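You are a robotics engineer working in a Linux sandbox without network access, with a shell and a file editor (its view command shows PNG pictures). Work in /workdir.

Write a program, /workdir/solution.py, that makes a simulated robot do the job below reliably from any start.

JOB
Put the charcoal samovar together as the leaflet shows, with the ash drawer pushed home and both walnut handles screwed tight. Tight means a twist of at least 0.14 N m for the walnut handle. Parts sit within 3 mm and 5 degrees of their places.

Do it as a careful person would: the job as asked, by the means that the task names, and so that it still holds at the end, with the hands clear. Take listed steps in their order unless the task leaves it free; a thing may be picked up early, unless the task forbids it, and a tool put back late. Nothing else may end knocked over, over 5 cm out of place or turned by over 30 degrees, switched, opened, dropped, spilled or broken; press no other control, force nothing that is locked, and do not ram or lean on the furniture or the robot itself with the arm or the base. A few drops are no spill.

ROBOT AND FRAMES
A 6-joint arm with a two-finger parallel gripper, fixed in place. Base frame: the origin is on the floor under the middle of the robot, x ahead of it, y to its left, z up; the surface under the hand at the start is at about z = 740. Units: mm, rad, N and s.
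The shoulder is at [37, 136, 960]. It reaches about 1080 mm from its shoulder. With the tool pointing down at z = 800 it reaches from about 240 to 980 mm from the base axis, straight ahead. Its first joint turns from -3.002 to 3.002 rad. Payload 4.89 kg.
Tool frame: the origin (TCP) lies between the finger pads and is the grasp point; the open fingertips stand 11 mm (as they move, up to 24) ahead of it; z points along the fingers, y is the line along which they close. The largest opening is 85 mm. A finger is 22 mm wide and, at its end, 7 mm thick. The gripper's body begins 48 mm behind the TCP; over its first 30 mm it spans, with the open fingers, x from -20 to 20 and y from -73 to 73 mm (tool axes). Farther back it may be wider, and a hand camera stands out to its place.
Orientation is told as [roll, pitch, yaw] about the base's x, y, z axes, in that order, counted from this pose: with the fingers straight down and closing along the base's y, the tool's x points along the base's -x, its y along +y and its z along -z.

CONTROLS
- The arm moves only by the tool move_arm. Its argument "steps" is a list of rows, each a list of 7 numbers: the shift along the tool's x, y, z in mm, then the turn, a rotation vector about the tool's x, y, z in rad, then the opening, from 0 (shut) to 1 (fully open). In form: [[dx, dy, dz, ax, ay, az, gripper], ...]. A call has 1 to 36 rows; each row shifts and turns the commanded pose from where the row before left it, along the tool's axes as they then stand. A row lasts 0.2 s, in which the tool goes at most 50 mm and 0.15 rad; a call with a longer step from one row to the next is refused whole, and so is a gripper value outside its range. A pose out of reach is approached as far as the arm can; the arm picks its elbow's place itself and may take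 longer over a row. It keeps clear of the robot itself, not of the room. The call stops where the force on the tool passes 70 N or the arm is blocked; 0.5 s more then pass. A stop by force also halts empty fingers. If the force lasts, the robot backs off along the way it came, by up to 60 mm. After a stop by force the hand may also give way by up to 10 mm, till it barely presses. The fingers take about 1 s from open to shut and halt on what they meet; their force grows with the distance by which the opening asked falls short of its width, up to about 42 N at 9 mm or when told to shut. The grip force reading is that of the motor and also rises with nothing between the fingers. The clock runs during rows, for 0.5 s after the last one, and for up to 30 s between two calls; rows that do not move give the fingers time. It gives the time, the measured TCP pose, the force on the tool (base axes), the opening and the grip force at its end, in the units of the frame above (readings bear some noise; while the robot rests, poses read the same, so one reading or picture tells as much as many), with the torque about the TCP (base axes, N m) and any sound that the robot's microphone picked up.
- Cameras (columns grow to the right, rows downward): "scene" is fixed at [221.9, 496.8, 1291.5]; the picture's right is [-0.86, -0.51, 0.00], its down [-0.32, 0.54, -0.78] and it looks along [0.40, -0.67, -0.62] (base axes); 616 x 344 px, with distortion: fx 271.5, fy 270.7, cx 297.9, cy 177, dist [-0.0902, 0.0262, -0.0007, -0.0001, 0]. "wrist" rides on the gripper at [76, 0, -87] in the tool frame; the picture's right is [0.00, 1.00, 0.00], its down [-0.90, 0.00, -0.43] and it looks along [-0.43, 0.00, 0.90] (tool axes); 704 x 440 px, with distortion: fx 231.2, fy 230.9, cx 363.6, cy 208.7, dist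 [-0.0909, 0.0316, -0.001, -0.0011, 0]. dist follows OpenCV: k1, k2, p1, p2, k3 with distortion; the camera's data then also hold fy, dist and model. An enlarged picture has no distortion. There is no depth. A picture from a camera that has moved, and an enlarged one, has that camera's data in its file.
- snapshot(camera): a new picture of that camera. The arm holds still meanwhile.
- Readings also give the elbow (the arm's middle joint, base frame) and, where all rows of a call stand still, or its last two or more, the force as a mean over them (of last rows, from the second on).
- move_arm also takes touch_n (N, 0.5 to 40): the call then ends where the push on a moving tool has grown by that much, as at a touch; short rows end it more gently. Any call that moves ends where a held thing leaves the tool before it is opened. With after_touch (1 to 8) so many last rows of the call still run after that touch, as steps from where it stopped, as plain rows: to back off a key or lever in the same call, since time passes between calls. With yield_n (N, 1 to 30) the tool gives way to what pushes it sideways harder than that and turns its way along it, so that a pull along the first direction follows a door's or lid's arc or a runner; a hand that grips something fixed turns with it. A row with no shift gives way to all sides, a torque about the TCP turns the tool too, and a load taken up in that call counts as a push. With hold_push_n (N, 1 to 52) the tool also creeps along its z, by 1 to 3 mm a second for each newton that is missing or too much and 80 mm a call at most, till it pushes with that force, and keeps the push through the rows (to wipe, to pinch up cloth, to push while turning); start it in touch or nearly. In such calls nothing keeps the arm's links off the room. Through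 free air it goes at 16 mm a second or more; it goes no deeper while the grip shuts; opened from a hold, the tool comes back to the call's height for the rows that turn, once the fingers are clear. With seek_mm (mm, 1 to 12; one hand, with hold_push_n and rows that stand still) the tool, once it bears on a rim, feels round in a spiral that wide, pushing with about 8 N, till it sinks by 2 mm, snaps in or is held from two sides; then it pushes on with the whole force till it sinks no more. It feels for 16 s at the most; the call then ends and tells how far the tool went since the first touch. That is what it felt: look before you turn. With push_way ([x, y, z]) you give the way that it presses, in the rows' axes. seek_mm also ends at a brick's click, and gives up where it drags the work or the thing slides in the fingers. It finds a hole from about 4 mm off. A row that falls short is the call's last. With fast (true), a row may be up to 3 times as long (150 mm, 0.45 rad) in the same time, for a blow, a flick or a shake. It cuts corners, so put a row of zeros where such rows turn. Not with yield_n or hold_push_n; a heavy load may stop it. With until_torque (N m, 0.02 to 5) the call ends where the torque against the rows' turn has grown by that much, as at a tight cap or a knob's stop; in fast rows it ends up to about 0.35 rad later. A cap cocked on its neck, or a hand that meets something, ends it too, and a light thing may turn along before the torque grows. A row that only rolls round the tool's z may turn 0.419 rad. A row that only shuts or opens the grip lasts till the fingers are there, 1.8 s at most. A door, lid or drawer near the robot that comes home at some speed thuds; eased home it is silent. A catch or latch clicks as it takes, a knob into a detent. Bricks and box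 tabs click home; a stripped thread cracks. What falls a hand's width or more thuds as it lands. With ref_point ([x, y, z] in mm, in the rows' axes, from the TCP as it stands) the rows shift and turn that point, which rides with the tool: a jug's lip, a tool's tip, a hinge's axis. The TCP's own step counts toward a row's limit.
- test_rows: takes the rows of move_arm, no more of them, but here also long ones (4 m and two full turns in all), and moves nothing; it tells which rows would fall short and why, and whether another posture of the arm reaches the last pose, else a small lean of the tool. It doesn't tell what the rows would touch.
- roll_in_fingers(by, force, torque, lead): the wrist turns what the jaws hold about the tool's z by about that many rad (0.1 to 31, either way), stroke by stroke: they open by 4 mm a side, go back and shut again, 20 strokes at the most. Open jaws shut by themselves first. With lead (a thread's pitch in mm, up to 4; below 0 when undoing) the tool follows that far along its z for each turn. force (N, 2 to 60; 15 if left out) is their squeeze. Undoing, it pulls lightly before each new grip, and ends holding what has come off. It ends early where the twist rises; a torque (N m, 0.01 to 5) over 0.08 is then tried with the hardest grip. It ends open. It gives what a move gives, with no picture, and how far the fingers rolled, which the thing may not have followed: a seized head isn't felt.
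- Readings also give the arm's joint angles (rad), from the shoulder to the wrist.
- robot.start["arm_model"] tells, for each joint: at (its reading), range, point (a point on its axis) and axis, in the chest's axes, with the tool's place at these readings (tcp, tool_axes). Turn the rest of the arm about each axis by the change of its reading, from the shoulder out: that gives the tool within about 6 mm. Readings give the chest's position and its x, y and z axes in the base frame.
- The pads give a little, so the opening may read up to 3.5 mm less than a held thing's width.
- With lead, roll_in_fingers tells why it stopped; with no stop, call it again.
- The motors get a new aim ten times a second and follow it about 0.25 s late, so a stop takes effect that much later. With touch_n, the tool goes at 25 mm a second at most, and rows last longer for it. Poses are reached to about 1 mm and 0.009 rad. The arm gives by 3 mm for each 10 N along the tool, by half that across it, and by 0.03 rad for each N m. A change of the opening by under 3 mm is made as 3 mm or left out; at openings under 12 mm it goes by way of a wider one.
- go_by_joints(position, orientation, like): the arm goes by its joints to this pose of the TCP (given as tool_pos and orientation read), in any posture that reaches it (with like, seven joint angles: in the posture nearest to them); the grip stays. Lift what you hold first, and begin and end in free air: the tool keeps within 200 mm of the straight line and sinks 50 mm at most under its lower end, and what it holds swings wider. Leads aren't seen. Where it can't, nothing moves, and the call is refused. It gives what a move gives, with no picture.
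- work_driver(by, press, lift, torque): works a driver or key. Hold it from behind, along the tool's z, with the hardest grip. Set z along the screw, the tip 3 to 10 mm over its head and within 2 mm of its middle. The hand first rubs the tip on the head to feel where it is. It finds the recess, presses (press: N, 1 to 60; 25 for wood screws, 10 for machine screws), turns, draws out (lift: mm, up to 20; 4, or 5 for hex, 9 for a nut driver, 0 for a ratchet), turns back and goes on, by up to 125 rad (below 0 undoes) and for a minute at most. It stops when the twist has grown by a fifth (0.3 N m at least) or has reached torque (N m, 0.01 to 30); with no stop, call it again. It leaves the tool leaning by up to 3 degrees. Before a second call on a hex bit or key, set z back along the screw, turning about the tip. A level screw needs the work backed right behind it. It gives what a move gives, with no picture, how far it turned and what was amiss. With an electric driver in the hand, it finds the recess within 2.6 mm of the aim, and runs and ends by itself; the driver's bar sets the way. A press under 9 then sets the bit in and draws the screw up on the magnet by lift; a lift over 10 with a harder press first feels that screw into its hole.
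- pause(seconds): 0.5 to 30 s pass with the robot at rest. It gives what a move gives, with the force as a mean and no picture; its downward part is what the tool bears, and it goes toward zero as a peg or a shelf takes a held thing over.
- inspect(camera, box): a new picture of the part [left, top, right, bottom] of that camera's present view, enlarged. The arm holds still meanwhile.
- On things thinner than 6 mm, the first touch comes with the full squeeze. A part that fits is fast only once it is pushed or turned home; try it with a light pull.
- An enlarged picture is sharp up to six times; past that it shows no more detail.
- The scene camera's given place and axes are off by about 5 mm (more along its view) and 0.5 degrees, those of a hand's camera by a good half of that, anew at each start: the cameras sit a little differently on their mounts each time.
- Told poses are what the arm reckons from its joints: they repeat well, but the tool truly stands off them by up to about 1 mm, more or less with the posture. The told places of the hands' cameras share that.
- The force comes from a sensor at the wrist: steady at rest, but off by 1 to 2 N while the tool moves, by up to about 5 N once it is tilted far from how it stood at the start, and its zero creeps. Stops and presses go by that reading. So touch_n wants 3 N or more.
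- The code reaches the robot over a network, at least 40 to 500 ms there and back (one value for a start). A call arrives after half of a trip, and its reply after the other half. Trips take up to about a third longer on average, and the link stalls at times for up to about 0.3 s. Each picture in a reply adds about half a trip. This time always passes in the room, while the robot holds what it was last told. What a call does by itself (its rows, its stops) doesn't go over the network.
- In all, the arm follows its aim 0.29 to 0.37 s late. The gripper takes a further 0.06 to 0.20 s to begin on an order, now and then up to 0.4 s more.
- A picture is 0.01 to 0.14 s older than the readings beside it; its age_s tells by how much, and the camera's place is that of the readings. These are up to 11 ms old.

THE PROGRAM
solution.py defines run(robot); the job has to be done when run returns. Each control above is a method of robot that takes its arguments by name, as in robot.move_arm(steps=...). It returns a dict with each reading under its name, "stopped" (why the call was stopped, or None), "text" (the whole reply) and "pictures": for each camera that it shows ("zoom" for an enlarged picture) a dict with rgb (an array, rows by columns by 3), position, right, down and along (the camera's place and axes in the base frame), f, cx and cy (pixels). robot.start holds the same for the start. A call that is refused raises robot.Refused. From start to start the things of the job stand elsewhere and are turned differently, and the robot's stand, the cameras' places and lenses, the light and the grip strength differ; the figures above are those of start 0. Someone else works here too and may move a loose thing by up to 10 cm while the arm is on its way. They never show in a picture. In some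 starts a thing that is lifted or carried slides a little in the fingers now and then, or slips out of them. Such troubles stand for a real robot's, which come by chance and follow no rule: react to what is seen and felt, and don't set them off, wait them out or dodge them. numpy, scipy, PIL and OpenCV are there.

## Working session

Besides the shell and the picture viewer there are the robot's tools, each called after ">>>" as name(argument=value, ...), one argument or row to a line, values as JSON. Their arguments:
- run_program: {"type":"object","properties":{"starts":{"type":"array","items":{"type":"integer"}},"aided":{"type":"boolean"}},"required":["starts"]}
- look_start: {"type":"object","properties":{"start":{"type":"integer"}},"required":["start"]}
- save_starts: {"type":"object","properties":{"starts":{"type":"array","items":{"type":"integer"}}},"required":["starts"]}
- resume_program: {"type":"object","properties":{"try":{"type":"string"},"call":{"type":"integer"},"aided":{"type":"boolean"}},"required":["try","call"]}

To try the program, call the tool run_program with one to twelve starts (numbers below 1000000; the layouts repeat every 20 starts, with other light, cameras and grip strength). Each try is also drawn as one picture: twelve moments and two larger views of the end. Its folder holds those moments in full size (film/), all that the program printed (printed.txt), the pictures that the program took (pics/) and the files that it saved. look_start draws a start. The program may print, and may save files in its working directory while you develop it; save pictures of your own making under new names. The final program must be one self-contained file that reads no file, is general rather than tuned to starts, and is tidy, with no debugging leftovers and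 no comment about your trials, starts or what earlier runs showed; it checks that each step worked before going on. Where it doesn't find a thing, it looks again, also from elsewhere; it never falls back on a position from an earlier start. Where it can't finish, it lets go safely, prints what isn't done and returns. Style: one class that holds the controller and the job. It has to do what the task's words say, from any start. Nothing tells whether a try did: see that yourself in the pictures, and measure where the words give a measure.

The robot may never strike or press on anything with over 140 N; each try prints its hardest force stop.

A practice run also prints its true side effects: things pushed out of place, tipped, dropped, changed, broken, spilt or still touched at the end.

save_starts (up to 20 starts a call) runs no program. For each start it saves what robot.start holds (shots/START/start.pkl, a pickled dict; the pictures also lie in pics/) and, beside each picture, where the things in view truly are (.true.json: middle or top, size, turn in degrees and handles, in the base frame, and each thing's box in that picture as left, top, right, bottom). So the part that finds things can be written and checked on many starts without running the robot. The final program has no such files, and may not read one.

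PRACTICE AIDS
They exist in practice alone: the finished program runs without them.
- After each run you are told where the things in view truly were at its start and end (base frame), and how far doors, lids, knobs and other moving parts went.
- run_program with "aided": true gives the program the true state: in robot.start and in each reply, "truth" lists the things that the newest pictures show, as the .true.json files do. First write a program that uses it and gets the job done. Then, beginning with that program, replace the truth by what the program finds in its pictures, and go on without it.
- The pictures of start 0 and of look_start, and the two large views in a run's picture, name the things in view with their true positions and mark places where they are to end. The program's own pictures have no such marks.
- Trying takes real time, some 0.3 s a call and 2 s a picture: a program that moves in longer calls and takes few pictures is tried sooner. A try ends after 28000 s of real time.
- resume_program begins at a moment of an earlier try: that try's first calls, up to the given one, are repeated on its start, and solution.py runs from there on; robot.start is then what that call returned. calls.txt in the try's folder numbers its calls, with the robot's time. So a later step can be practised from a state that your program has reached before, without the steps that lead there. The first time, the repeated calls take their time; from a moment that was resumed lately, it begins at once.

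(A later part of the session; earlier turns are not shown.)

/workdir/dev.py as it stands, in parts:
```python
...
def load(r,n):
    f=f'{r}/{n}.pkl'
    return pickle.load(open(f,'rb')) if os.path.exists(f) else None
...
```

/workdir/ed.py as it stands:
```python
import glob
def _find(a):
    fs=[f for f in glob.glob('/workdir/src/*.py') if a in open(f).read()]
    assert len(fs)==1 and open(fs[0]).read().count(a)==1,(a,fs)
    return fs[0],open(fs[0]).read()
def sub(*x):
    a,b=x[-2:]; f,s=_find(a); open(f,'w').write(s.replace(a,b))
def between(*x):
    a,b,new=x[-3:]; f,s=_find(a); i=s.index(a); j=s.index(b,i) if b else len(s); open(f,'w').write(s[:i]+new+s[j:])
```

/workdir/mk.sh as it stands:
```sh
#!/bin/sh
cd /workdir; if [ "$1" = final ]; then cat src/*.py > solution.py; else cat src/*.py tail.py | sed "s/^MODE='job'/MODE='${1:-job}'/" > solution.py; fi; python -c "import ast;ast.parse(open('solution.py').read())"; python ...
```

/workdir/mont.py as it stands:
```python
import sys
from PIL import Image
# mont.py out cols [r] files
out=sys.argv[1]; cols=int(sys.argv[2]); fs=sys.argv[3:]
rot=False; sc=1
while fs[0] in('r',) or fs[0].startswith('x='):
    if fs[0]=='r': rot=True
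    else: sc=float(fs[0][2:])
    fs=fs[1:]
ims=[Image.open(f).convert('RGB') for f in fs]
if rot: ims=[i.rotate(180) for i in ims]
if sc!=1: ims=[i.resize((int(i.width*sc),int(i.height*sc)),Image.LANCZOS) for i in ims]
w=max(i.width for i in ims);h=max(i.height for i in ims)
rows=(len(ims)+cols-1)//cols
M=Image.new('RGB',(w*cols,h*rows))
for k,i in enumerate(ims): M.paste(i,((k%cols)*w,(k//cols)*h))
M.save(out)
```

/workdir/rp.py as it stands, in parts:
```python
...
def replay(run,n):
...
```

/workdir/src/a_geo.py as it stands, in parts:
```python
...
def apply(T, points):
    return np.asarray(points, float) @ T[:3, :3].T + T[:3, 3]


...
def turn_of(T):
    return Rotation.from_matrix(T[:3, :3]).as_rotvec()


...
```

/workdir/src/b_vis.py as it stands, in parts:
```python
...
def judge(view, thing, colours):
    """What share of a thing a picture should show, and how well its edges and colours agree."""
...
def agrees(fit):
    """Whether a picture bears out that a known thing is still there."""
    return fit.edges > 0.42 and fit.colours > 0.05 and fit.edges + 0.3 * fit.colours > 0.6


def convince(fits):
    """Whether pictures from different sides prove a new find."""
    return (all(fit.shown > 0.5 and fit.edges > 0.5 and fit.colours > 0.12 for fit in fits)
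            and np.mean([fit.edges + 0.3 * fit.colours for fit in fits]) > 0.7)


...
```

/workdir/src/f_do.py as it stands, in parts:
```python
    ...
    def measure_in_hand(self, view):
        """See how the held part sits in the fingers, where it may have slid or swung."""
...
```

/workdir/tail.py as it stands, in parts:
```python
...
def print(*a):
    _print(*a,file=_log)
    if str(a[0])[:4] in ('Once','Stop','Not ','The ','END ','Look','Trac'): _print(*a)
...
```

```bash
cd /workdir && cat tail.py rp.py res.py g8.py g7.py; ls runs
```

```text
# ===== development only =====
import pickle, time, traceback
MODE='job'
_KIND={'charcoal samovar':'samovar','slate fittings tray':'tray','slate samovar tray':'tray','enamel teapot':'teapot','enamel teapot lid':'teapot lid'}
_log=open('log.txt','w',buffering=1); _print=print
def print(*a):
    _print(*a,file=_log)
    if str(a[0])[:4] in ('Once','Stop','Not ','The ','END ','Look','Trac'): _print(*a)
def _f(v): return np.round(np.asarray(v,float),1).tolist()
class Spy:
    def __init__(s,robot): s.r=robot; s.start=robot.start; s.Refused=robot.Refused; s.n=0; s.truth=robot.start.get('truth'); s.before=None; s.clock=0
    def __getattr__(s,name):
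        def call(**k):
            if s.before and name!='inspect': s.before()
            r=getattr(s.r,name)(**k); s.n+=1
            s.clock=r.get('clock',s.clock)
            if r.get('truth'): s.truth=r['truth']
            if name!='inspect':
                print(f"   #{s.n} t{s.clock:.0f} {name} n{len(k.get('steps',[]))} { {a:b for a,b in k.items() if a!='steps'} or ''} {r['tool_pos']} {r['orientation']} F{r['contact_force']} gap {r['finger_gap']} {r.get('fingers rolled','')} {str(r['stopped'] or '')[:70]} {[l for l in r['text'].splitlines() if 'sound' in l.lower() or 'hear' in l.lower()] or ''}")
            return r
        return call
_judge=judge
class Dev(SamovarBuilder):
    def __init__(s,robot):
        super().__init__(Spy(robot)); s.last=None; s.np=0; s.robot.before=s.dump; s.first={k:v for k,v in robot.start.items() if k not in('truth','pictures')}; s.first['pictures']={'wrist':dict(s.lens,rgb=np.zeros((*s.lens['rgb'].shape[:2],0)))}
    def picture(s,points):
        s.dump(); v=super().picture(points); s.last=v; v.mount_error=s.mount_error; s.np+=1; s.t0=time.process_time()
        print(f'   #{s.robot.n} picture {s.np} f={v.focal:.0f}')
        pickle.dump(dict(image=v.image.astype(np.float16),camera=v.camera,focal=v.focal,centre=v.centre,tool=s.tool,gap=s.reading['finger_gap'],table=s.table,mount_error=s.mount_error,gains=s.gains,call=s.robot.n,start=s.first,seats=[t.seat for t in s.steps],done=[t.part is not None for t in s.steps],truth=s.robot.truth,
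            things=[(t.kind,t.state,t.pose) for t in s.solids()],grip=s.grip and vars(s.grip)),open(f'v{s.np:03d}.pkl','wb'))
        return v
    def dump(s):
        v,s.last=s.last,None
        if v is None: return
        im=np.ascontiguousarray(v.image.clip(0,255).astype(np.uint8)); txt=[]
        for t in s.solids():
            if t.state=='missing': continue
            _,uv,_,_=outline(v,t.model,inv(v.camera)@t.pose,screen_triangles(v,t),500)
            for u in uv: cv2.circle(im,(int(u[0]*16),int(u[1]*16)),10,{'loose':(0,255,0),'held':(255,0,255),'seated':(0,255,255)}[t.state],-1,cv2.LINE_AA,4)
            j=judge(v,t,v.colours)
            if j.shown>0.08: txt.append(f'{t.kind[-6:]}:{t.state[0]} s{j.shown:.2f} e{j.edges:.2f} c{j.colours:.2f} {s.err(t)}')
        print(f'      cpu {time.process_time()-s.t0:.1f} | '+' | '.join(txt))
        im=np.ascontiguousarray(im[::-1,::-1,::-1]); cv2.putText(im,str(s.np),(8,24),0,0.8,(255,255,255),2); cv2.imwrite(f'o{s.np:03d}.jpg',im)
    def err(s,t):
        c=[x for x in s.robot.truth or [] if _KIND.get(x['name'],x['name'])==t.kind]
        if not c: return ''
        m=middle_of(t)
        x=min(c,key=lambda x:norm(m-x['centre']))
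        return f"d{_f(m-x['centre'])} t{np.degrees(tilt_of(t.pose)):.0f}/{x['tilt']}"
    def pick(s,part,grip):
        print(f'PICK {part.kind} {_f(part.pose[:3,3])} tilt {tilt_of(part.pose):.2f} cost {grip.cost:.2f} open {grip.opening} {course_of(part.pose@grip.tool)[3:].round(2)} -> {course_of(grip.goal@grip.tool)[3:].round(2)}')
        super().pick(part,grip)
    def measure_in_hand(s,view):
        a=s.in_hand; super().measure_in_hand(view); p=apply(a,s.held.model.middle)
        print('      in hand shift',_f(apply(s.in_hand,s.held.model.middle)-p),'turn',turn_of(s.in_hand@inv(a)).round(3))
    def check_samovar(s,view,least):
        a=s.samovar.pose; r=super().check_samovar(view,least); print('      samovar',r,_f(s.samovar.pose[:3,3]-a[:3,3]),turn_of(s.samovar.pose@inv(a))[2].round(4)); return r
    def push_home(s,step,left):
        r=super().push_home(step,left); print('      push_home',r,'off seat',_f(s.held.pose[:3,3]-s.seat_of(step)[:3,3])); return r
    def sits(s,part,step):
        r=super().sits(part,step); seat=s.samovar.pose@step.seat
        if s.off_seat(part,step)[0]<30: print('SEATED',r,part.kind,'off',_f(part.pose[:3,3]-seat[:3,3]),turn_of(inv(nearest_alike(part.kind,seat,part.pose))@part.pose).round(3))
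        return r
    def take_reply(s,reply,aim=None):
        if aim is not None and not reply['stopped'] and norm(aim[:3,3]-reply['tool_pos'])>2: print('      LAG',_f(reply['tool_pos']-aim[:3,3]),reply['text'][-200:].replace('\n',' / ') if norm(aim[:3,3]-reply['tool_pos'])>5 else '')
        super().take_reply(reply,aim)
    def calibrate(s):
        r=super().calibrate(); print('CALIB',r,_f(s.samovar.pose[:3,3]),_f(s.mount_error[:3,3]),turn_of(s.mount_error).round(4)); return r
STATE=None
def resumed(robot):
    import base64; z=pickle.loads(base64.b64decode(STATE)); now=robot.start; robot=Spy(robot); robot.start=z['start']
    d=Dev(robot); d.robot=robot; robot.before=d.dump; d.table=z['table']; d.mount_error=z['mount_error']; d.gains=z['gains']; d.opening=z['gap']
    for k,state,P in z['things']:
        t=next(t for t in [d.samovar,d.holder,*d.trays,*d.parts] if t.kind==k and t.pose is None); t.pose=P; t.state=state; t.tight=state=='seated'; t.taken_at=P
    d.take_reply(robot.pause(seconds=0.5)); d.survey=lambda: None
    for t,P in zip(d.steps,z['seats'] or []): t.seat=P
    d.steps=d.steps[z['span'][0]:z['span'][1]]
    return d
def run(robot):
    d=resumed(robot) if STATE else Dev(robot)
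    try: d.survey() if MODE=='survey' else d.run()
    except Exception: print(traceback.format_exc())
    d.dump(); print('END clock',d.robot.clock,'cpu',time.process_time())
if MODE.startswith('drop'):
    _rng=np.random.default_rng(int(time.time()*1000)%100000)
    _travel,_call=Dev.travel,Spy.__getattr__
    def _t(s,goal):
        p=s.held
        if p is not None and not getattr(p,'dropped',False) and _rng.random()<0.8: s.robot.__dict__['drop']=(s.grip.width+14)/85
        if p is not None: p.dropped=True
        _travel(s,goal)
    def _c(s,name):
        f=_call(s,name); o=s.__dict__.get('drop')
        if name!='move_arm' or not o: return f
        def call(steps):
            s.drop=None; k=int(_rng.integers(3,max(len(steps)-3,5))); print('Once DROP at row',k,'of',len(steps))
            r=f(steps=steps[:k]+[x[:6]+[min(o,1)] for x in steps[k:k+2]]); return dict(r,stopped='the held thing left the tool')
        return call
    Dev.travel=_t; Spy.__getattr__=_c
    def _screw(s):
        part,s.held=s.held,None; s.take_reply(s.robot.roll_in_fingers(by=4,force=15,torque=TIGHT,lead=1.0)); part.tight=True; s.held,s.grip.opening=part,s.reading['finger_gap']
        for st in s.steps:
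            if st.kind==part.kind and s.off_seat(part,st)[0]<12: st.seat=st.seat@pose((0,0,5.3))
    Dev.screw_tight=_screw
    _do=Dev.do_step
    def _d(s,step):
        try: _do(s,step)
        except LookupError as e:
            print('Stopped step:',e); s.give_up_hold()
            if step.kind in('fire pipe','pierced crown','teapot'): raise
    Dev.do_step=_d
exec(open('/workdir/plan.py').read().split("if __name__")[0])
def replay(run,n):
    d=pickle.load(open(f'/workdir/runs/{run}/v{n:03d}.pkl','rb'))
    st=pickle.load(open(f"/workdir/shots/{int(run.split('start')[1])%20}/start.pkl",'rb'))
    b=SamovarBuilder(SimpleNamespace(start=st,Refused=KeyError)); b.table=d['table']
    for k,state,P in d['things']:
        t=next(t for t in [b.samovar,b.holder,*b.trays,*b.parts] if t.kind==k and t.pose is None); t.pose=P; t.state=state
        if state=='held': b.held=t; b.in_hand=inv(d['tool'])@P; b.grip=SimpleNamespace(**d['grip'])
    T=d['tool']; b.reading=dict(st,tool_pos=T[:3,3],orientation=Rotation.from_matrix((T@inv(pointing(0)))[:3,:3]).as_euler('xyz'),finger_gap=d['gap']); b.aim=T
    im=d['image'].astype(np.float32)
    hand=SimpleNamespace(kind='hand',state='',model=hand_of(int(round(d['gap']))).in_view,pose=T)
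    v=SimpleNamespace(image=im,camera=d['camera'],focal=d['focal'],centre=d['centre'],size=np.array(im.shape[1::-1]),edges=edge_maps(vivid(im)),colours=material_maps(im),screens=[hand]+[t for t in b.solids() if t.state!='missing' and t.kind!='tray'])
    return b,v,d
# res.py run n first last [mode]: build solution.py to resume at picture n
import sys,pickle,base64,os,re,numpy as np
from scipy.spatial.transform import Rotation
run,n,a,b=sys.argv[1],*map(int,sys.argv[2:5]); os.system('./mk.sh '+(sys.argv[5] if len(sys.argv)>5 else 'job'))
d=pickle.load(open(f'runs/{run}/v{n:03d}.pkl','rb')); log=open(f'runs/{run}/log.txt').read()
if 'start' not in d:
    st=pickle.load(open(f"shots/{run.split('start')[1]}/start.pkl",'rb')); w=st['pictures']['wrist']; st['pictures']={'wrist':dict(w,rgb=np.zeros((*w['rgb'].shape[:2],0)))}; st.pop('truth',0)
    m=re.findall(r'CALIB True \[.*?\] (\[.*?\]) \[(.*?)\]',log)[-1]; E=np.eye(4); E[:3,3]=eval(m[0]); E[:3,:3]=Rotation.from_rotvec([float(x) for x in m[1].split()]).as_matrix()
    d.update(start=st,mount_error=E,gains=None,seats=None)
d.pop('image'); d.pop('truth'); d.pop('grip'); d['span']=(a,b)
s=open('solution.py').read().replace('\nSTATE=None\n','\nSTATE=%r\n'%base64.b64encode(pickle.dumps(d)).decode()); open('solution.py','w').write(s)
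print('call',re.search(r'#(\d+) picture %d '%n,log).group(1))
exec(open('/workdir/rp.py').read())
_conv=convince
def convince(fits):
    print([[round(float(x),2) for x in vars(f).values()] for f in fits]); return _conv(fits)
run='017_start10'
for ns in ((1,2),(3,4)):
    b,v2,d=replay(run,ns[1]); _,v1,_=replay(run,ns[0]); v1.screens=v1.screens[:1]+v2.screens[1:]
    hs=[p for p in b.parts if p.kind=='walnut handle']; print([(h.state,h.pose[:3,3].round(1),tilt_of(h.pose)) for h in hs], pickle.load(open(f'runs/{run}/v001.pkl','rb'))['gains'])
    b.search([v1,v2],hs,RESTING)
exec(open('/workdir/rp.py').read())
import time
_conv=convince; log=[]
def convince(fits):
    log.append((round(float(np.mean([f.edges+0.3*f.colours for f in fits])),2),[[round(float(x),2) for x in vars(f).values()] for f in fits])); return _conv(fits)
for run,ns in [(a.split(':')[0],eval(a.split(':')[1])) for a in sys.argv[1:]]:
    b,v2,d=replay(run,ns[1]); _,v1,_=replay(run,ns[0]); v1.screens=v1.screens[:1]+v2.screens[1:]
    for kind in sorted(SITES):
        t0=time.time(); log.clear(); ph=new_thing(kind); s1,s2=list(v1.screens),list(v2.screens)
        b.search([v1,v2],[ph]+[p for p in b.parts if p.kind==kind and p.state!='missing'],FALLEN); v1.screens,v2.screens=s1,s2
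        print(run,ns,kind,ph.state,ph.pose is not None and (middle_of(ph)-b.samovar.pose[:3,3]).round(0),max(log+[(0,)]),round(time.time()-t0),flush=True)
002_start1
003_start3
004_start3
005_start3
006_start3
007_start3
008_start3
009_start3
010_start3
011_start20
011_start22
011_start25
011_start32
012_start21
012_start24
012_start26
012_start27
012_start28
012_start29
012_start30
012_start31
012_start33
012_start34
012_start36
012_start37
013_start1
013_start12
013_start2
013_start3
014_start0
014_start1
014_start3
014_start8
015_start0
015_start1
015_start3
015_start8
016_start1
016_start10
016_start15
016_start6
017_start10
```

```bash
cd /workdir && python - <<'E'
from ed import *
sub("fit.edges > 0.5 and fit.colours > 0.12 for fit in fits)","fit.edges > 0.55 and fit.colours > 0.12 for fit in fits)")
sub("for fit in fits]) > 0.7)","for fit in fits]) > 0.76)")
sub("return fit.edges > 0.42 and fit.colours > 0.05 and fit.edges + 0.3 * fit.colours > 0.6","return fit.edges > 0.45 and fit.colours > 0.05 and fit.edges + 0.3 * fit.colours > 0.61")
E
./mk.sh; nproc; cat plan.py | head -30; time python g8.py; cat h4.py
```

```text
2
exec(open('/workdir/dev.py').read())
import time
def layout(s):
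    T={}
    for c in ['scene','wrist']:
        for t in json.load(open(f'/workdir/shots/{s}/pics/000_{c}.true.json'))['things']: T[(t['name'],tuple(t['centre']))]=t
    for r in RUNS:
        if int(r.split('start')[1])%20==s: return scene_of(r)
    out=[true_pose(t) for t in T.values() if t['name'] in KIND]
    if s==3 and not any(k=='samovar' for k,_ in out): out.append(('samovar',pose((793,-120,740))))
    return out
def builder(s):
    st=pickle.load(open(f'/workdir/shots/{s}/start.pkl','rb'))
    b=SamovarBuilder(SimpleNamespace(start=st,Refused=KeyError))
    L=layout(s)
    for k,P in L:
        t=next(t for t in [b.samovar,*b.trays,*b.parts] if t.kind==k and t.pose is None)
        t.pose=tidied(k,P); t.state='loose'
        if k=='tap key': b.holder.pose=P; b.holder.state='loose'
    if b.trays[1].pose is None:
        pipe=next(p for p in b.parts if p.kind=='fire pipe'); d=next(p for p in b.parts if p.kind=='ash drawer')
        R=d.pose@spin(-PI/2); R[:3,3]=pipe.pose[:3,3]; b.trays[1].pose=R@pose((-80,80,-4)); b.trays[1].state='loose'
    return b
def show(g,part):
    a=course_of(part.pose@g.tool); c=course_of(g.goal@g.tool)
    return f'cost {g.cost:.2f} open {g.opening} pick yaw {a[3]:.2f} tilt {a[4:].round(2)} -> yaw {c[3]:.2f} tilt {c[4:].round(2)}'
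if __name__=='__main__':
  for s in map(int,sys.argv[1:]):
    b=builder(s); print('== layout',s,[p.kind for p in b.parts if p.pose is None])
    if b.samovar.pose is None: continue
[('loose', array([ 649.5, -280.3,  743.8]), 2.896236952923454e-05), ('missing', array([ 682.5, -361.8,  756.2]), 1.533614129808453)] [0.98958333 0.94512195 0.90163934]
[[1.0, 0.73, 0.86], [1.0, 0.73, 0.84]]
[('loose', array([ 649.4, -280.1,  743.8]), 9.518082040526343e-06), ('missing', array([ 682.5, -361.8,  756.2]), 1.533614129808453)] [0.98958333 0.94512195 0.90163934]
[[1.0, 0.74, 0.82], [1.0, 0.7, 0.84]]
exec(open('/workdir/rp.py').read())
import re,collections
R=collections.defaultdict(list); rng=np.random.default_rng(0)
for run in sys.argv[1:]:
    for n in range(1,len(glob.glob(f'runs/{run}/v*.pkl')),2):
        b,v,d=replay(run,n)
        for t in b.solids():
            if t.state=='missing' or t.kind in('tray','key holder'): continue
            j=judge(v,t,v.colours); near=norm(v.camera[:3,3]-middle_of(t))<400
            if j.shown<(0.1 if t.kind=='samovar' else 0.25 if t.state=='held' else 0.6) or not near: continue
            key=(t.kind=='samovar' and 'samovar') or t.state
            R[key,'true'].append((j.edges,j.colours,j.edges+.3*j.colours,run,n,t.kind))
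            P=t.pose; a=rng.random()*6.28; r=5 if t.state=='held' else 25
            t.pose=pose((r*np.cos(a),r*np.sin(a),0))@P
            if t.state!='held': t.pose=refit(t,[v],STANDING,(4,2,1.2,1))
            j=judge(v,t,v.colours)
            if j.shown>0.1: R[key,'off'].append((j.edges,j.colours,j.edges+.3*j.colours,run,n,t.kind))
            t.pose=P
for k in sorted(R):
    a=np.array([x[:3] for x in R[k]]); print(k,len(a),*[np.percentile(a[:,i],[0,2,10,50,90,98,100]).round(2) for i in range(3)], [x[3:] for x in sorted(R[k],reverse=k[1]=='off')[:2]])
real	0m3.477s
user	0m3.280s
sys	0m0.184s
```

```bash
cd /workdir && cat > h5.py <<'E'
exec(open('/workdir/rp.py').read())
import collections
R=collections.defaultdict(list)
for run in sys.argv[1:]:
    for n in range(1,len(glob.glob(f'runs/{run}/v*.pkl'))+1):
        d=pickle.load(open(f'/workdir/runs/{run}/v{n:03d}.pkl','rb'))
        if not any(s=='held' for _,s,_ in d['things']): continue
        b,v,d=replay(run,n)
        a=b.in_hand
        e0=judge(v,b.held,v.colours).edges
        try: b.measure_in_hand(v); ok=''
        except RuntimeError as e: ok='ASKEW'
        j=judge(v,b.held,v.colours)
        p=apply(a,b.held.model.middle)
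        print(run,n,b.held.kind,f'{e0:.2f} -> {j.edges:.2f} shown {j.shown:.2f}',(apply(b.in_hand,b.held.model.middle)-p).round(1),turn_of(b.in_hand@inv(a)).round(3),ok,flush=True)
E
(python h5.py 015_start3 015_start8 016_start1 016_start10 > o1.txt &  python h5.py 015_start0 016_start6 016_start15 017_start10 > o2.txt; wait); cat o1.txt o2.txt | sort -k3,4 -s
```

```text
015_start3 17 ash drawer 0.37 -> 0.72 shown 0.85 [0.8 0.8 1.8] [ 0.007  0.018 -0.011] 
015_start8 13 ash drawer 0.67 -> 0.80 shown 0.80 [0.  0.9 0. ] [ 0.01   0.003 -0.006] 
016_start1 16 ash drawer 0.67 -> 0.67 shown 0.85 [-0.6  0.2 -0. ] [-0.008 -0.005 -0.003] 
016_start10 27 ash drawer 0.64 -> 0.77 shown 1.00 [-0.8 -0.2  0.8] [-0.004  0.007  0.003] 
016_start10 31 ash drawer 0.59 -> 0.73 shown 0.59 [ 0.5 -0.   1.1] [ 0.005 -0.012  0.   ] 
016_start10 35 ash drawer 0.69 -> 0.71 shown 0.83 [ 0.7  0.4 -0.8] [-0.004  0.002 -0.   ] 
016_start10 36 ash drawer 0.71 -> 0.71 shown 0.83 [ 0.5  0.2 -0.7] [ 0.009  0.001 -0.003] 
015_start0 13 ash drawer 0.59 -> 0.74 shown 0.72 [ 1.7  1.4 -1.8] [ 0.004  0.009 -0.002] 
015_start0 14 ash drawer 0.75 -> 0.75 shown 0.71 [ 1.3  0.1 -1.2] [ 0.002  0.005 -0.002] 
016_start6 19 ash drawer 0.70 -> 0.73 shown 0.83 [ 1.7 -0.  -1.4] [-0.002  0.009  0.001] 
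016_start6 20 ash drawer 0.71 -> 0.74 shown 0.82 [ 0.3  0.3 -0.3] [0.002 0.001 0.003] 
016_start15 14 ash drawer 0.64 -> 0.75 shown 0.77 [ 2.5  0.8 -2.4] [ 0.01   0.009 -0.003] 
016_start15 15 ash drawer 0.74 -> 0.75 shown 0.77 [ 1.1 -0.1 -1.3] [ 0.008  0.005 -0.001] 
015_start3 21 drip bowl 0.58 -> 0.75 shown 0.98 [-0.8  0.5 -0.1] [ 0.    -0.006 -0.   ] 
015_start8 17 drip bowl 0.79 -> 0.79 shown 0.98 [-0.1  0.3  0.4] [-0.    -0.007  0.001] 
016_start1 23 drip bowl 0.70 -> 0.77 shown 1.00 [-0.7 -0.6  0.4] [ 0.001 -0.006  0.001] 
016_start10 43 drip bowl 0.61 -> 0.73 shown 1.00 [-0.9 -0.2  2.1] [-0.003 -0.003  0.003] 
015_start0 18 drip bowl 0.75 -> 0.78 shown 0.98 [-0.6  0.4  0.4] [ 0.001 -0.004 -0.001] 
016_start6 30 drip bowl 0.79 -> 0.78 shown 0.99 [-0.3 -0.1  0. ] [ 0.    -0.002 -0.001] 
016_start15 22 drip bowl 0.74 -> 0.75 shown 1.00 [-0.6 -0.1  0.8] [-0.003 -0.006  0.001] 
015_start3 41 fire pipe 0.72 -> 0.76 shown 1.00 [-0.5  0.1  1.1] [ 0.004  0.005 -0.   ] 
015_start8 37 fire pipe 0.75 -> 0.78 shown 1.00 [-0.7  0.3  0.8] [-0.001  0.005  0.   ] 
016_start1 53 fire pipe 0.69 -> 0.71 shown 1.00 [-0.4  0.1  0.8] [-0.002  0.002 -0.001] 
016_start10 88 fire pipe 0.71 -> 0.71 shown 1.00 [-0.7  0.1  1.1] [-0.002  0.004  0.   ] 
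015_start0 38 fire pipe 0.63 -> 0.75 shown 0.98 [0.1 0.5 0.5] [ 0.006  0.003 -0.   ] 
016_start6 70 fire pipe 0.63 -> 0.74 shown 1.00 [-0.2  0.3  1.1] [-0.001  0.002 -0.   ] 
016_start15 64 fire pipe 0.54 -> 0.67 shown 1.00 [ 1.9 -0.1  0.8] [0.002 0.007 0.001] 
015_start3 49 pierced crown 0.79 -> 0.81 shown 1.00 [ 0.1  0.2 -0.6] [ 0.003  0.009 -0.001] 
015_start3 50 pierced crown 0.80 -> 0.81 shown 1.00 [-0.2 -0.2  0.1] [ 0.001  0.    -0.002] 
015_start8 45 pierced crown 0.82 -> 0.83 shown 1.00 [-0.1  0.1 -0.2] [ 0.002  0.006 -0.001] 
015_start8 46 pierced crown 0.82 -> 0.83 shown 1.00 [-0.   0.1 -0.2] [-0.001  0.001 -0.002] 
016_start10 106 pierced crown 0.21 -> 0.54 shown 1.00 [-1.9 -0.3  1.2] [-0.005 -0.019 -0.   ] 
016_start10 110 pierced crown 0.80 -> 0.81 shown 1.00 [ 0.  -0.3 -0.4] [0.001 0.009 0.001] 
016_start10 111 pierced crown 0.82 -> 0.82 shown 1.00 [ 0.1 -0.2 -0. ] [-0.     0.    -0.001] 
015_start0 49 pierced crown 0.71 -> 0.81 shown 1.00 [ 0.1  0.8 -0.1] [0.002 0.004 0.   ] 
016_start6 82 pierced crown 0.80 -> 0.81 shown 1.00 [-0.5  0.1  0.1] [ 0.003  0.006 -0.001] 
016_start15 76 pierced crown 0.81 -> 0.82 shown 1.00 [-0.4 -0.1  0.1] [-0.004  0.005  0.001] 
015_start3 45 tank lid 0.65 -> 0.76 shown 0.91 [-0.8 -0.   1.7] [0.001 0.002 0.001] 
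015_start8 41 tank lid 0.57 -> 0.80 shown 0.91 [0.2 0.1 2.4] [-0.002  0.002 -0.   ] 
016_start1 57 tank lid 0.67 -> 0.79 shown 0.91 [-0.8 -0.4  0.4] [-0.001  0.     0.001] 
016_start10 95 tank lid 0.79 -> 0.76 shown 0.80 [-0.8 -0.4  0.6] [-0.002 -0.018  0.002] 
016_start10 99 tank lid 0.78 -> 0.79 shown 0.87 [-0.  -0.2  0.2] [-0.     0.001  0.002] 
015_start0 45 tank lid 0.68 -> 0.80 shown 0.91 [-0.5  0.8 -0.2] [0.    0.001 0.002] 
016_start6 77 tank lid 0.80 -> 0.81 shown 0.91 [-0.3 -0.   0.1] [-0.     0.001  0.   ] 
016_start6 78 tank lid 0.80 -> 0.80 shown 0.91 [-0.3 -0.2 -0.1] [-0.    -0.    -0.001] 
016_start15 71 tank lid 0.77 -> 0.78 shown 0.91 [ 0.1  0.1 -0.3] [ 0.003  0.001 -0.003] 
016_start15 72 tank lid 0.78 -> 0.78 shown 0.91 [-0.1 -0.2 -0.4] [-0.001 -0.    -0.002] 
015_start3 25 tap key 0.73 -> 0.77 shown 1.00 [-0.3  0.4  0.4] [0.011 0.021 0.001] 
015_start8 21 tap key 0.75 -> 0.80 shown 1.00 [-0.4  0.3  0.5] [ 0.014  0.013 -0.   ] 
016_start1 27 tap key 0.67 -> 0.80 shown 1.00 [-1.  -0.2  0.6] [-0.003  0.021  0.008] 
015_start0 22 tap key 0.69 -> 0.83 shown 0.99 [-0.6  0.5  0.3] [0.018 0.003 0.001] 
017_start10 6 tap key 0.75 -> 0.80 shown 1.00 [-0.3  0.1  1.4] [-0.001  0.     0.001] 
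017_start10 7 tap key 0.77 -> 0.79 shown 1.00 [-0.   0.   0.6] [-0.002 -0.     0.001] 
015_start0 53 teapot 0.61 -> 0.80 shown 0.96 [-0.   1.   0.3] [ 0.009 -0.002  0.002] 
016_start10 118 teapot 0.74 -> 0.76 shown 0.91 [ 0.1  0.4 -0.1] [-0.008  0.006 -0.001] 
016_start10 119 teapot 0.75 -> 0.76 shown 0.90 [ 0.1 -0.4 -0.3] [-0.    -0.001 -0.001] 
016_start15 80 teapot 0.75 -> 0.78 shown 0.96 [ 0.2 -0.4  0.3] [-0.     0.002 -0.001] 
015_start3 54 teapot 0.76 -> 0.77 shown 0.97 [-0.3 -0.1  0.6] [ 0.002  0.003 -0.002] 
015_start8 50 teapot 0.77 -> 0.79 shown 0.97 [-0.3  0.4  0.8] [-0.002  0.001 -0.001] 
016_start6 89 teapot 0.80 -> 0.79 shown 0.97 [-0.1 -0.1  0.9] [0.004 0.001 0.003] 
015_start3 58 teapot lid 0.72 -> 0.75 shown 0.72 [0.1 0.3 0.2] [ 0.003 -0.011  0.   ] 
015_start8 54 teapot lid 0.75 -> 0.75 shown 0.72 [0.2 0.2 0.2] [-0.001 -0.01   0.   ] 
016_start10 126 teapot lid 0.70 -> 0.72 shown 0.74 [-0.1 -0.2  0.2] [ 0.003 -0.009  0.   ] 
015_start0 57 teapot lid 0.72 -> 0.74 shown 0.72 [ 0.1  0.4 -0.2] [ 0.002 -0.004  0.   ] 
015_start0 58 teapot lid 0.72 -> 0.76 shown 0.71 [-0.   0.4  0.1] [ 0.003 -0.003 -0.   ] 
016_start6 96 teapot lid 0.76 -> 0.75 shown 0.72 [-0.5  0.1  0.2] [-0.001 -0.003  0.001] 
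016_start15 88 teapot lid 0.72 -> 0.73 shown 0.68 [ 0.2 -0.1  0.3] [ 0.006 -0.009  0.   ] 
015_start3 29 walnut handle 0.72 -> 0.71 shown 1.00 [-0.2  0.1  0.3] [-0.002  0.002 -0.   ] 
015_start3 33 walnut handle 0.28 -> 0.77 shown 1.00 [-0.4  0.4 -1.2] [0.002 0.007 0.003] 
015_start3 37 walnut handle 0.61 -> 0.70 shown 1.00 [-0.1  0.4  0.8] [0.001 0.002 0.001] 
015_start8 25 walnut handle 0.36 -> 0.75 shown 1.00 [-0.5  0.6  2.8] [-0.    -0.002 -0.   ] 
015_start8 29 walnut handle 0.27 -> 0.84 shown 1.00 [-0.8  0.5 -0.8] [-0.001 -0.002 -0.004] 
015_start8 33 walnut handle 0.51 -> 0.77 shown 0.99 [-0.6  0.7  0.4] [-0.     0.003 -0.   ] 
016_start1 36 walnut handle 0.46 -> 0.67 shown 1.00 [ 0.3 -0.1  0.4] [ 0.005 -0.014 -0.008] 
016_start1 40 walnut handle 0.70 -> 0.74 shown 1.00 [ 0.  -0.4  0. ] [ 0.003  0.002 -0.   ] 
016_start1 41 walnut handle 0.75 -> 0.75 shown 1.00 [0.1 0.1 0.2] [ 0.001 -0.    -0.   ] 
016_start1 46 walnut handle 0.64 -> 0.72 shown 1.00 [-0.1 -0.2  0.7] [-0.     0.002 -0.   ] 
016_start10 64 walnut handle 0.79 -> 0.80 shown 0.99 [-0.2 -0.2  0.3] [ 0.001 -0.002  0.002] 
016_start10 68 walnut handle 0.49 -> 0.79 shown 1.00 [-0.3 -0.2 -0. ] [0.    0.01  0.002] 
016_start10 72 walnut handle 0.69 -> 0.69 shown 1.00 [-0.3 -0.2  0.3] [0.005 0.003 0.   ] 
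016_start10 76 walnut handle 0.83 -> 0.83 shown 1.00 [ 0.1 -0.  -0. ] [-0.001 -0.005  0.002] 
016_start10 80 walnut handle 0.32 -> 0.78 shown 1.00 [-0.1 -0.2 -0.8] [ 0.002  0.008 -0.001] 
016_start10 84 walnut handle 0.61 -> 0.74 shown 1.00 [-0.9 -0.   0.5] [ 0.     0.003 -0.   ] 
015_start0 26 walnut handle 0.49 -> 0.75 shown 0.99 [-0.8  0.8  1.5] [ 0.003 -0.001 -0.   ] 
015_start0 30 walnut handle 0.31 -> 0.83 shown 1.00 [-1.   0.7  0.4] [-0.001  0.008 -0.004] 
015_start0 34 walnut handle 0.69 -> 0.73 shown 1.00 [-0.4  0.3  0.4] [-0.001  0.001  0.   ] 
016_start6 51 walnut handle 0.24 -> 0.82 shown 1.00 [-1.5  0.1  0.3] [0.001 0.001 0.002] 
016_start6 55 walnut handle 0.40 -> 0.75 shown 1.00 [0.1 1.1 0.7] [0.002 0.002 0.   ] 
016_start6 59 walnut handle 0.33 -> 0.82 shown 1.00 [-0.5  0.6 -0.6] [-0.002  0.01  -0.006] 
016_start6 63 walnut handle 0.60 -> 0.77 shown 1.00 [-0.   0.5  0.8] [-0.001  0.002  0.001] 
016_start15 43 walnut handle 0.36 -> 0.77 shown 1.00 [-0.3 -0.3 -0.2] [-0.001  0.014  0.003] 
016_start15 47 walnut handle 0.64 -> 0.76 shown 1.00 [-0.4  0.3  0. ] [0.001 0.003 0.   ] 
016_start15 48 walnut handle 0.75 -> 0.76 shown 1.00 [-0.1  0.1  0.5] [-0.  0.  0.] 
016_start15 53 walnut handle 0.58 -> 0.75 shown 1.00 [ 0.6 -0.2 -0.2] [0.002 0.011 0.004] 
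016_start15 57 walnut handle 0.77 -> 0.78 shown 1.00 [-0.2  0.1  0.1] [ 0.003 -0.    -0.   ] 
```

```bash
cd /workdir && grep -n -A12 "picture 105 " runs/016_start10/log.txt | cut -c1-260; python mont.py m.png 2 runs/016_start10/o10[4-7].jpg
```

```text
568:   #377 picture 105 f=576
569-      cpu 0.2 | amovar:l s0.35 e0.66 c0.45 d[0.1, -0.0, 1.7] t0/0 | drawer:s s0.51 e0.68 c0.89 d[-0.6, -0.4, -0.1] t0/0 | p bowl:s s0.22 e0.39 c0.81 d[0.8, -0.4, -1.0] t0/0 |  crown:l s1.00 e0.48 c0.74 d[-0.4, 0.0, -0.1] t179/180 | ot lid:l s0.31 e0.66 c0.
570-   #378 t1171 move_arm n4  [852.1, -254.3, 788.0] [0.004, -0.761, 1.269] F[-3.9, 0.6, -1.1] gap 82.2   
571-   #379 t1174 move_arm n8 {'touch_n': 6} [859.3, -231.3, 762.8] [0.009, -0.768, 1.258] F[-3.3, 0.4, -0.9] gap 82.2   
572-   #380 t1176 move_arm n2  [859.2, -231.3, 762.9] [0.009, -0.768, 1.257] F[-3.6, 0.1, -0.6] gap 59.5   
573-   #381 t1184 move_arm n36  [655.5, -345.2, 801.6] [-0.008, 0.782, -0.003] F[2.7, 0.0, -3.6] gap 59.2   
574-   #382 picture 106 f=1044
575-      in hand shift [-1.9, -0.3, 1.2] turn [-0.004 -0.019  0.001]
576-      cpu 0.3 |  crown:h s1.00 e0.49 c0.70 d[1.1, -0.5, -1.2] t91/91
577-   #383 t1186 move_arm n2  [654.6, -344.6, 803.8] [-0.004, 0.806, -0.009] F[1.6, -0.3, -3.1] gap 59.2   
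578-   #384 t1189 move_arm n10 {'touch_n': 4} [654.5, -344.7, 780.4] [-0.005, 0.808, 0.0] F[1.9, -1.2, -1.7] gap 59.2  stopped in row 10: the force on the tool changed by as much as was ask 
579-   #385 t1190 move_arm n2  [654.5, -344.7, 780.4] [-0.004, 0.808, 0.0] F[1.9, -1.1, -2.6] gap 82.5   
580-   #386 t1193 move_arm n9  [690.1, -344.5, 814.9] [-0.004, 0.808, 0.0] F[1.8, -0.6, -2.2] gap 82.5   
```

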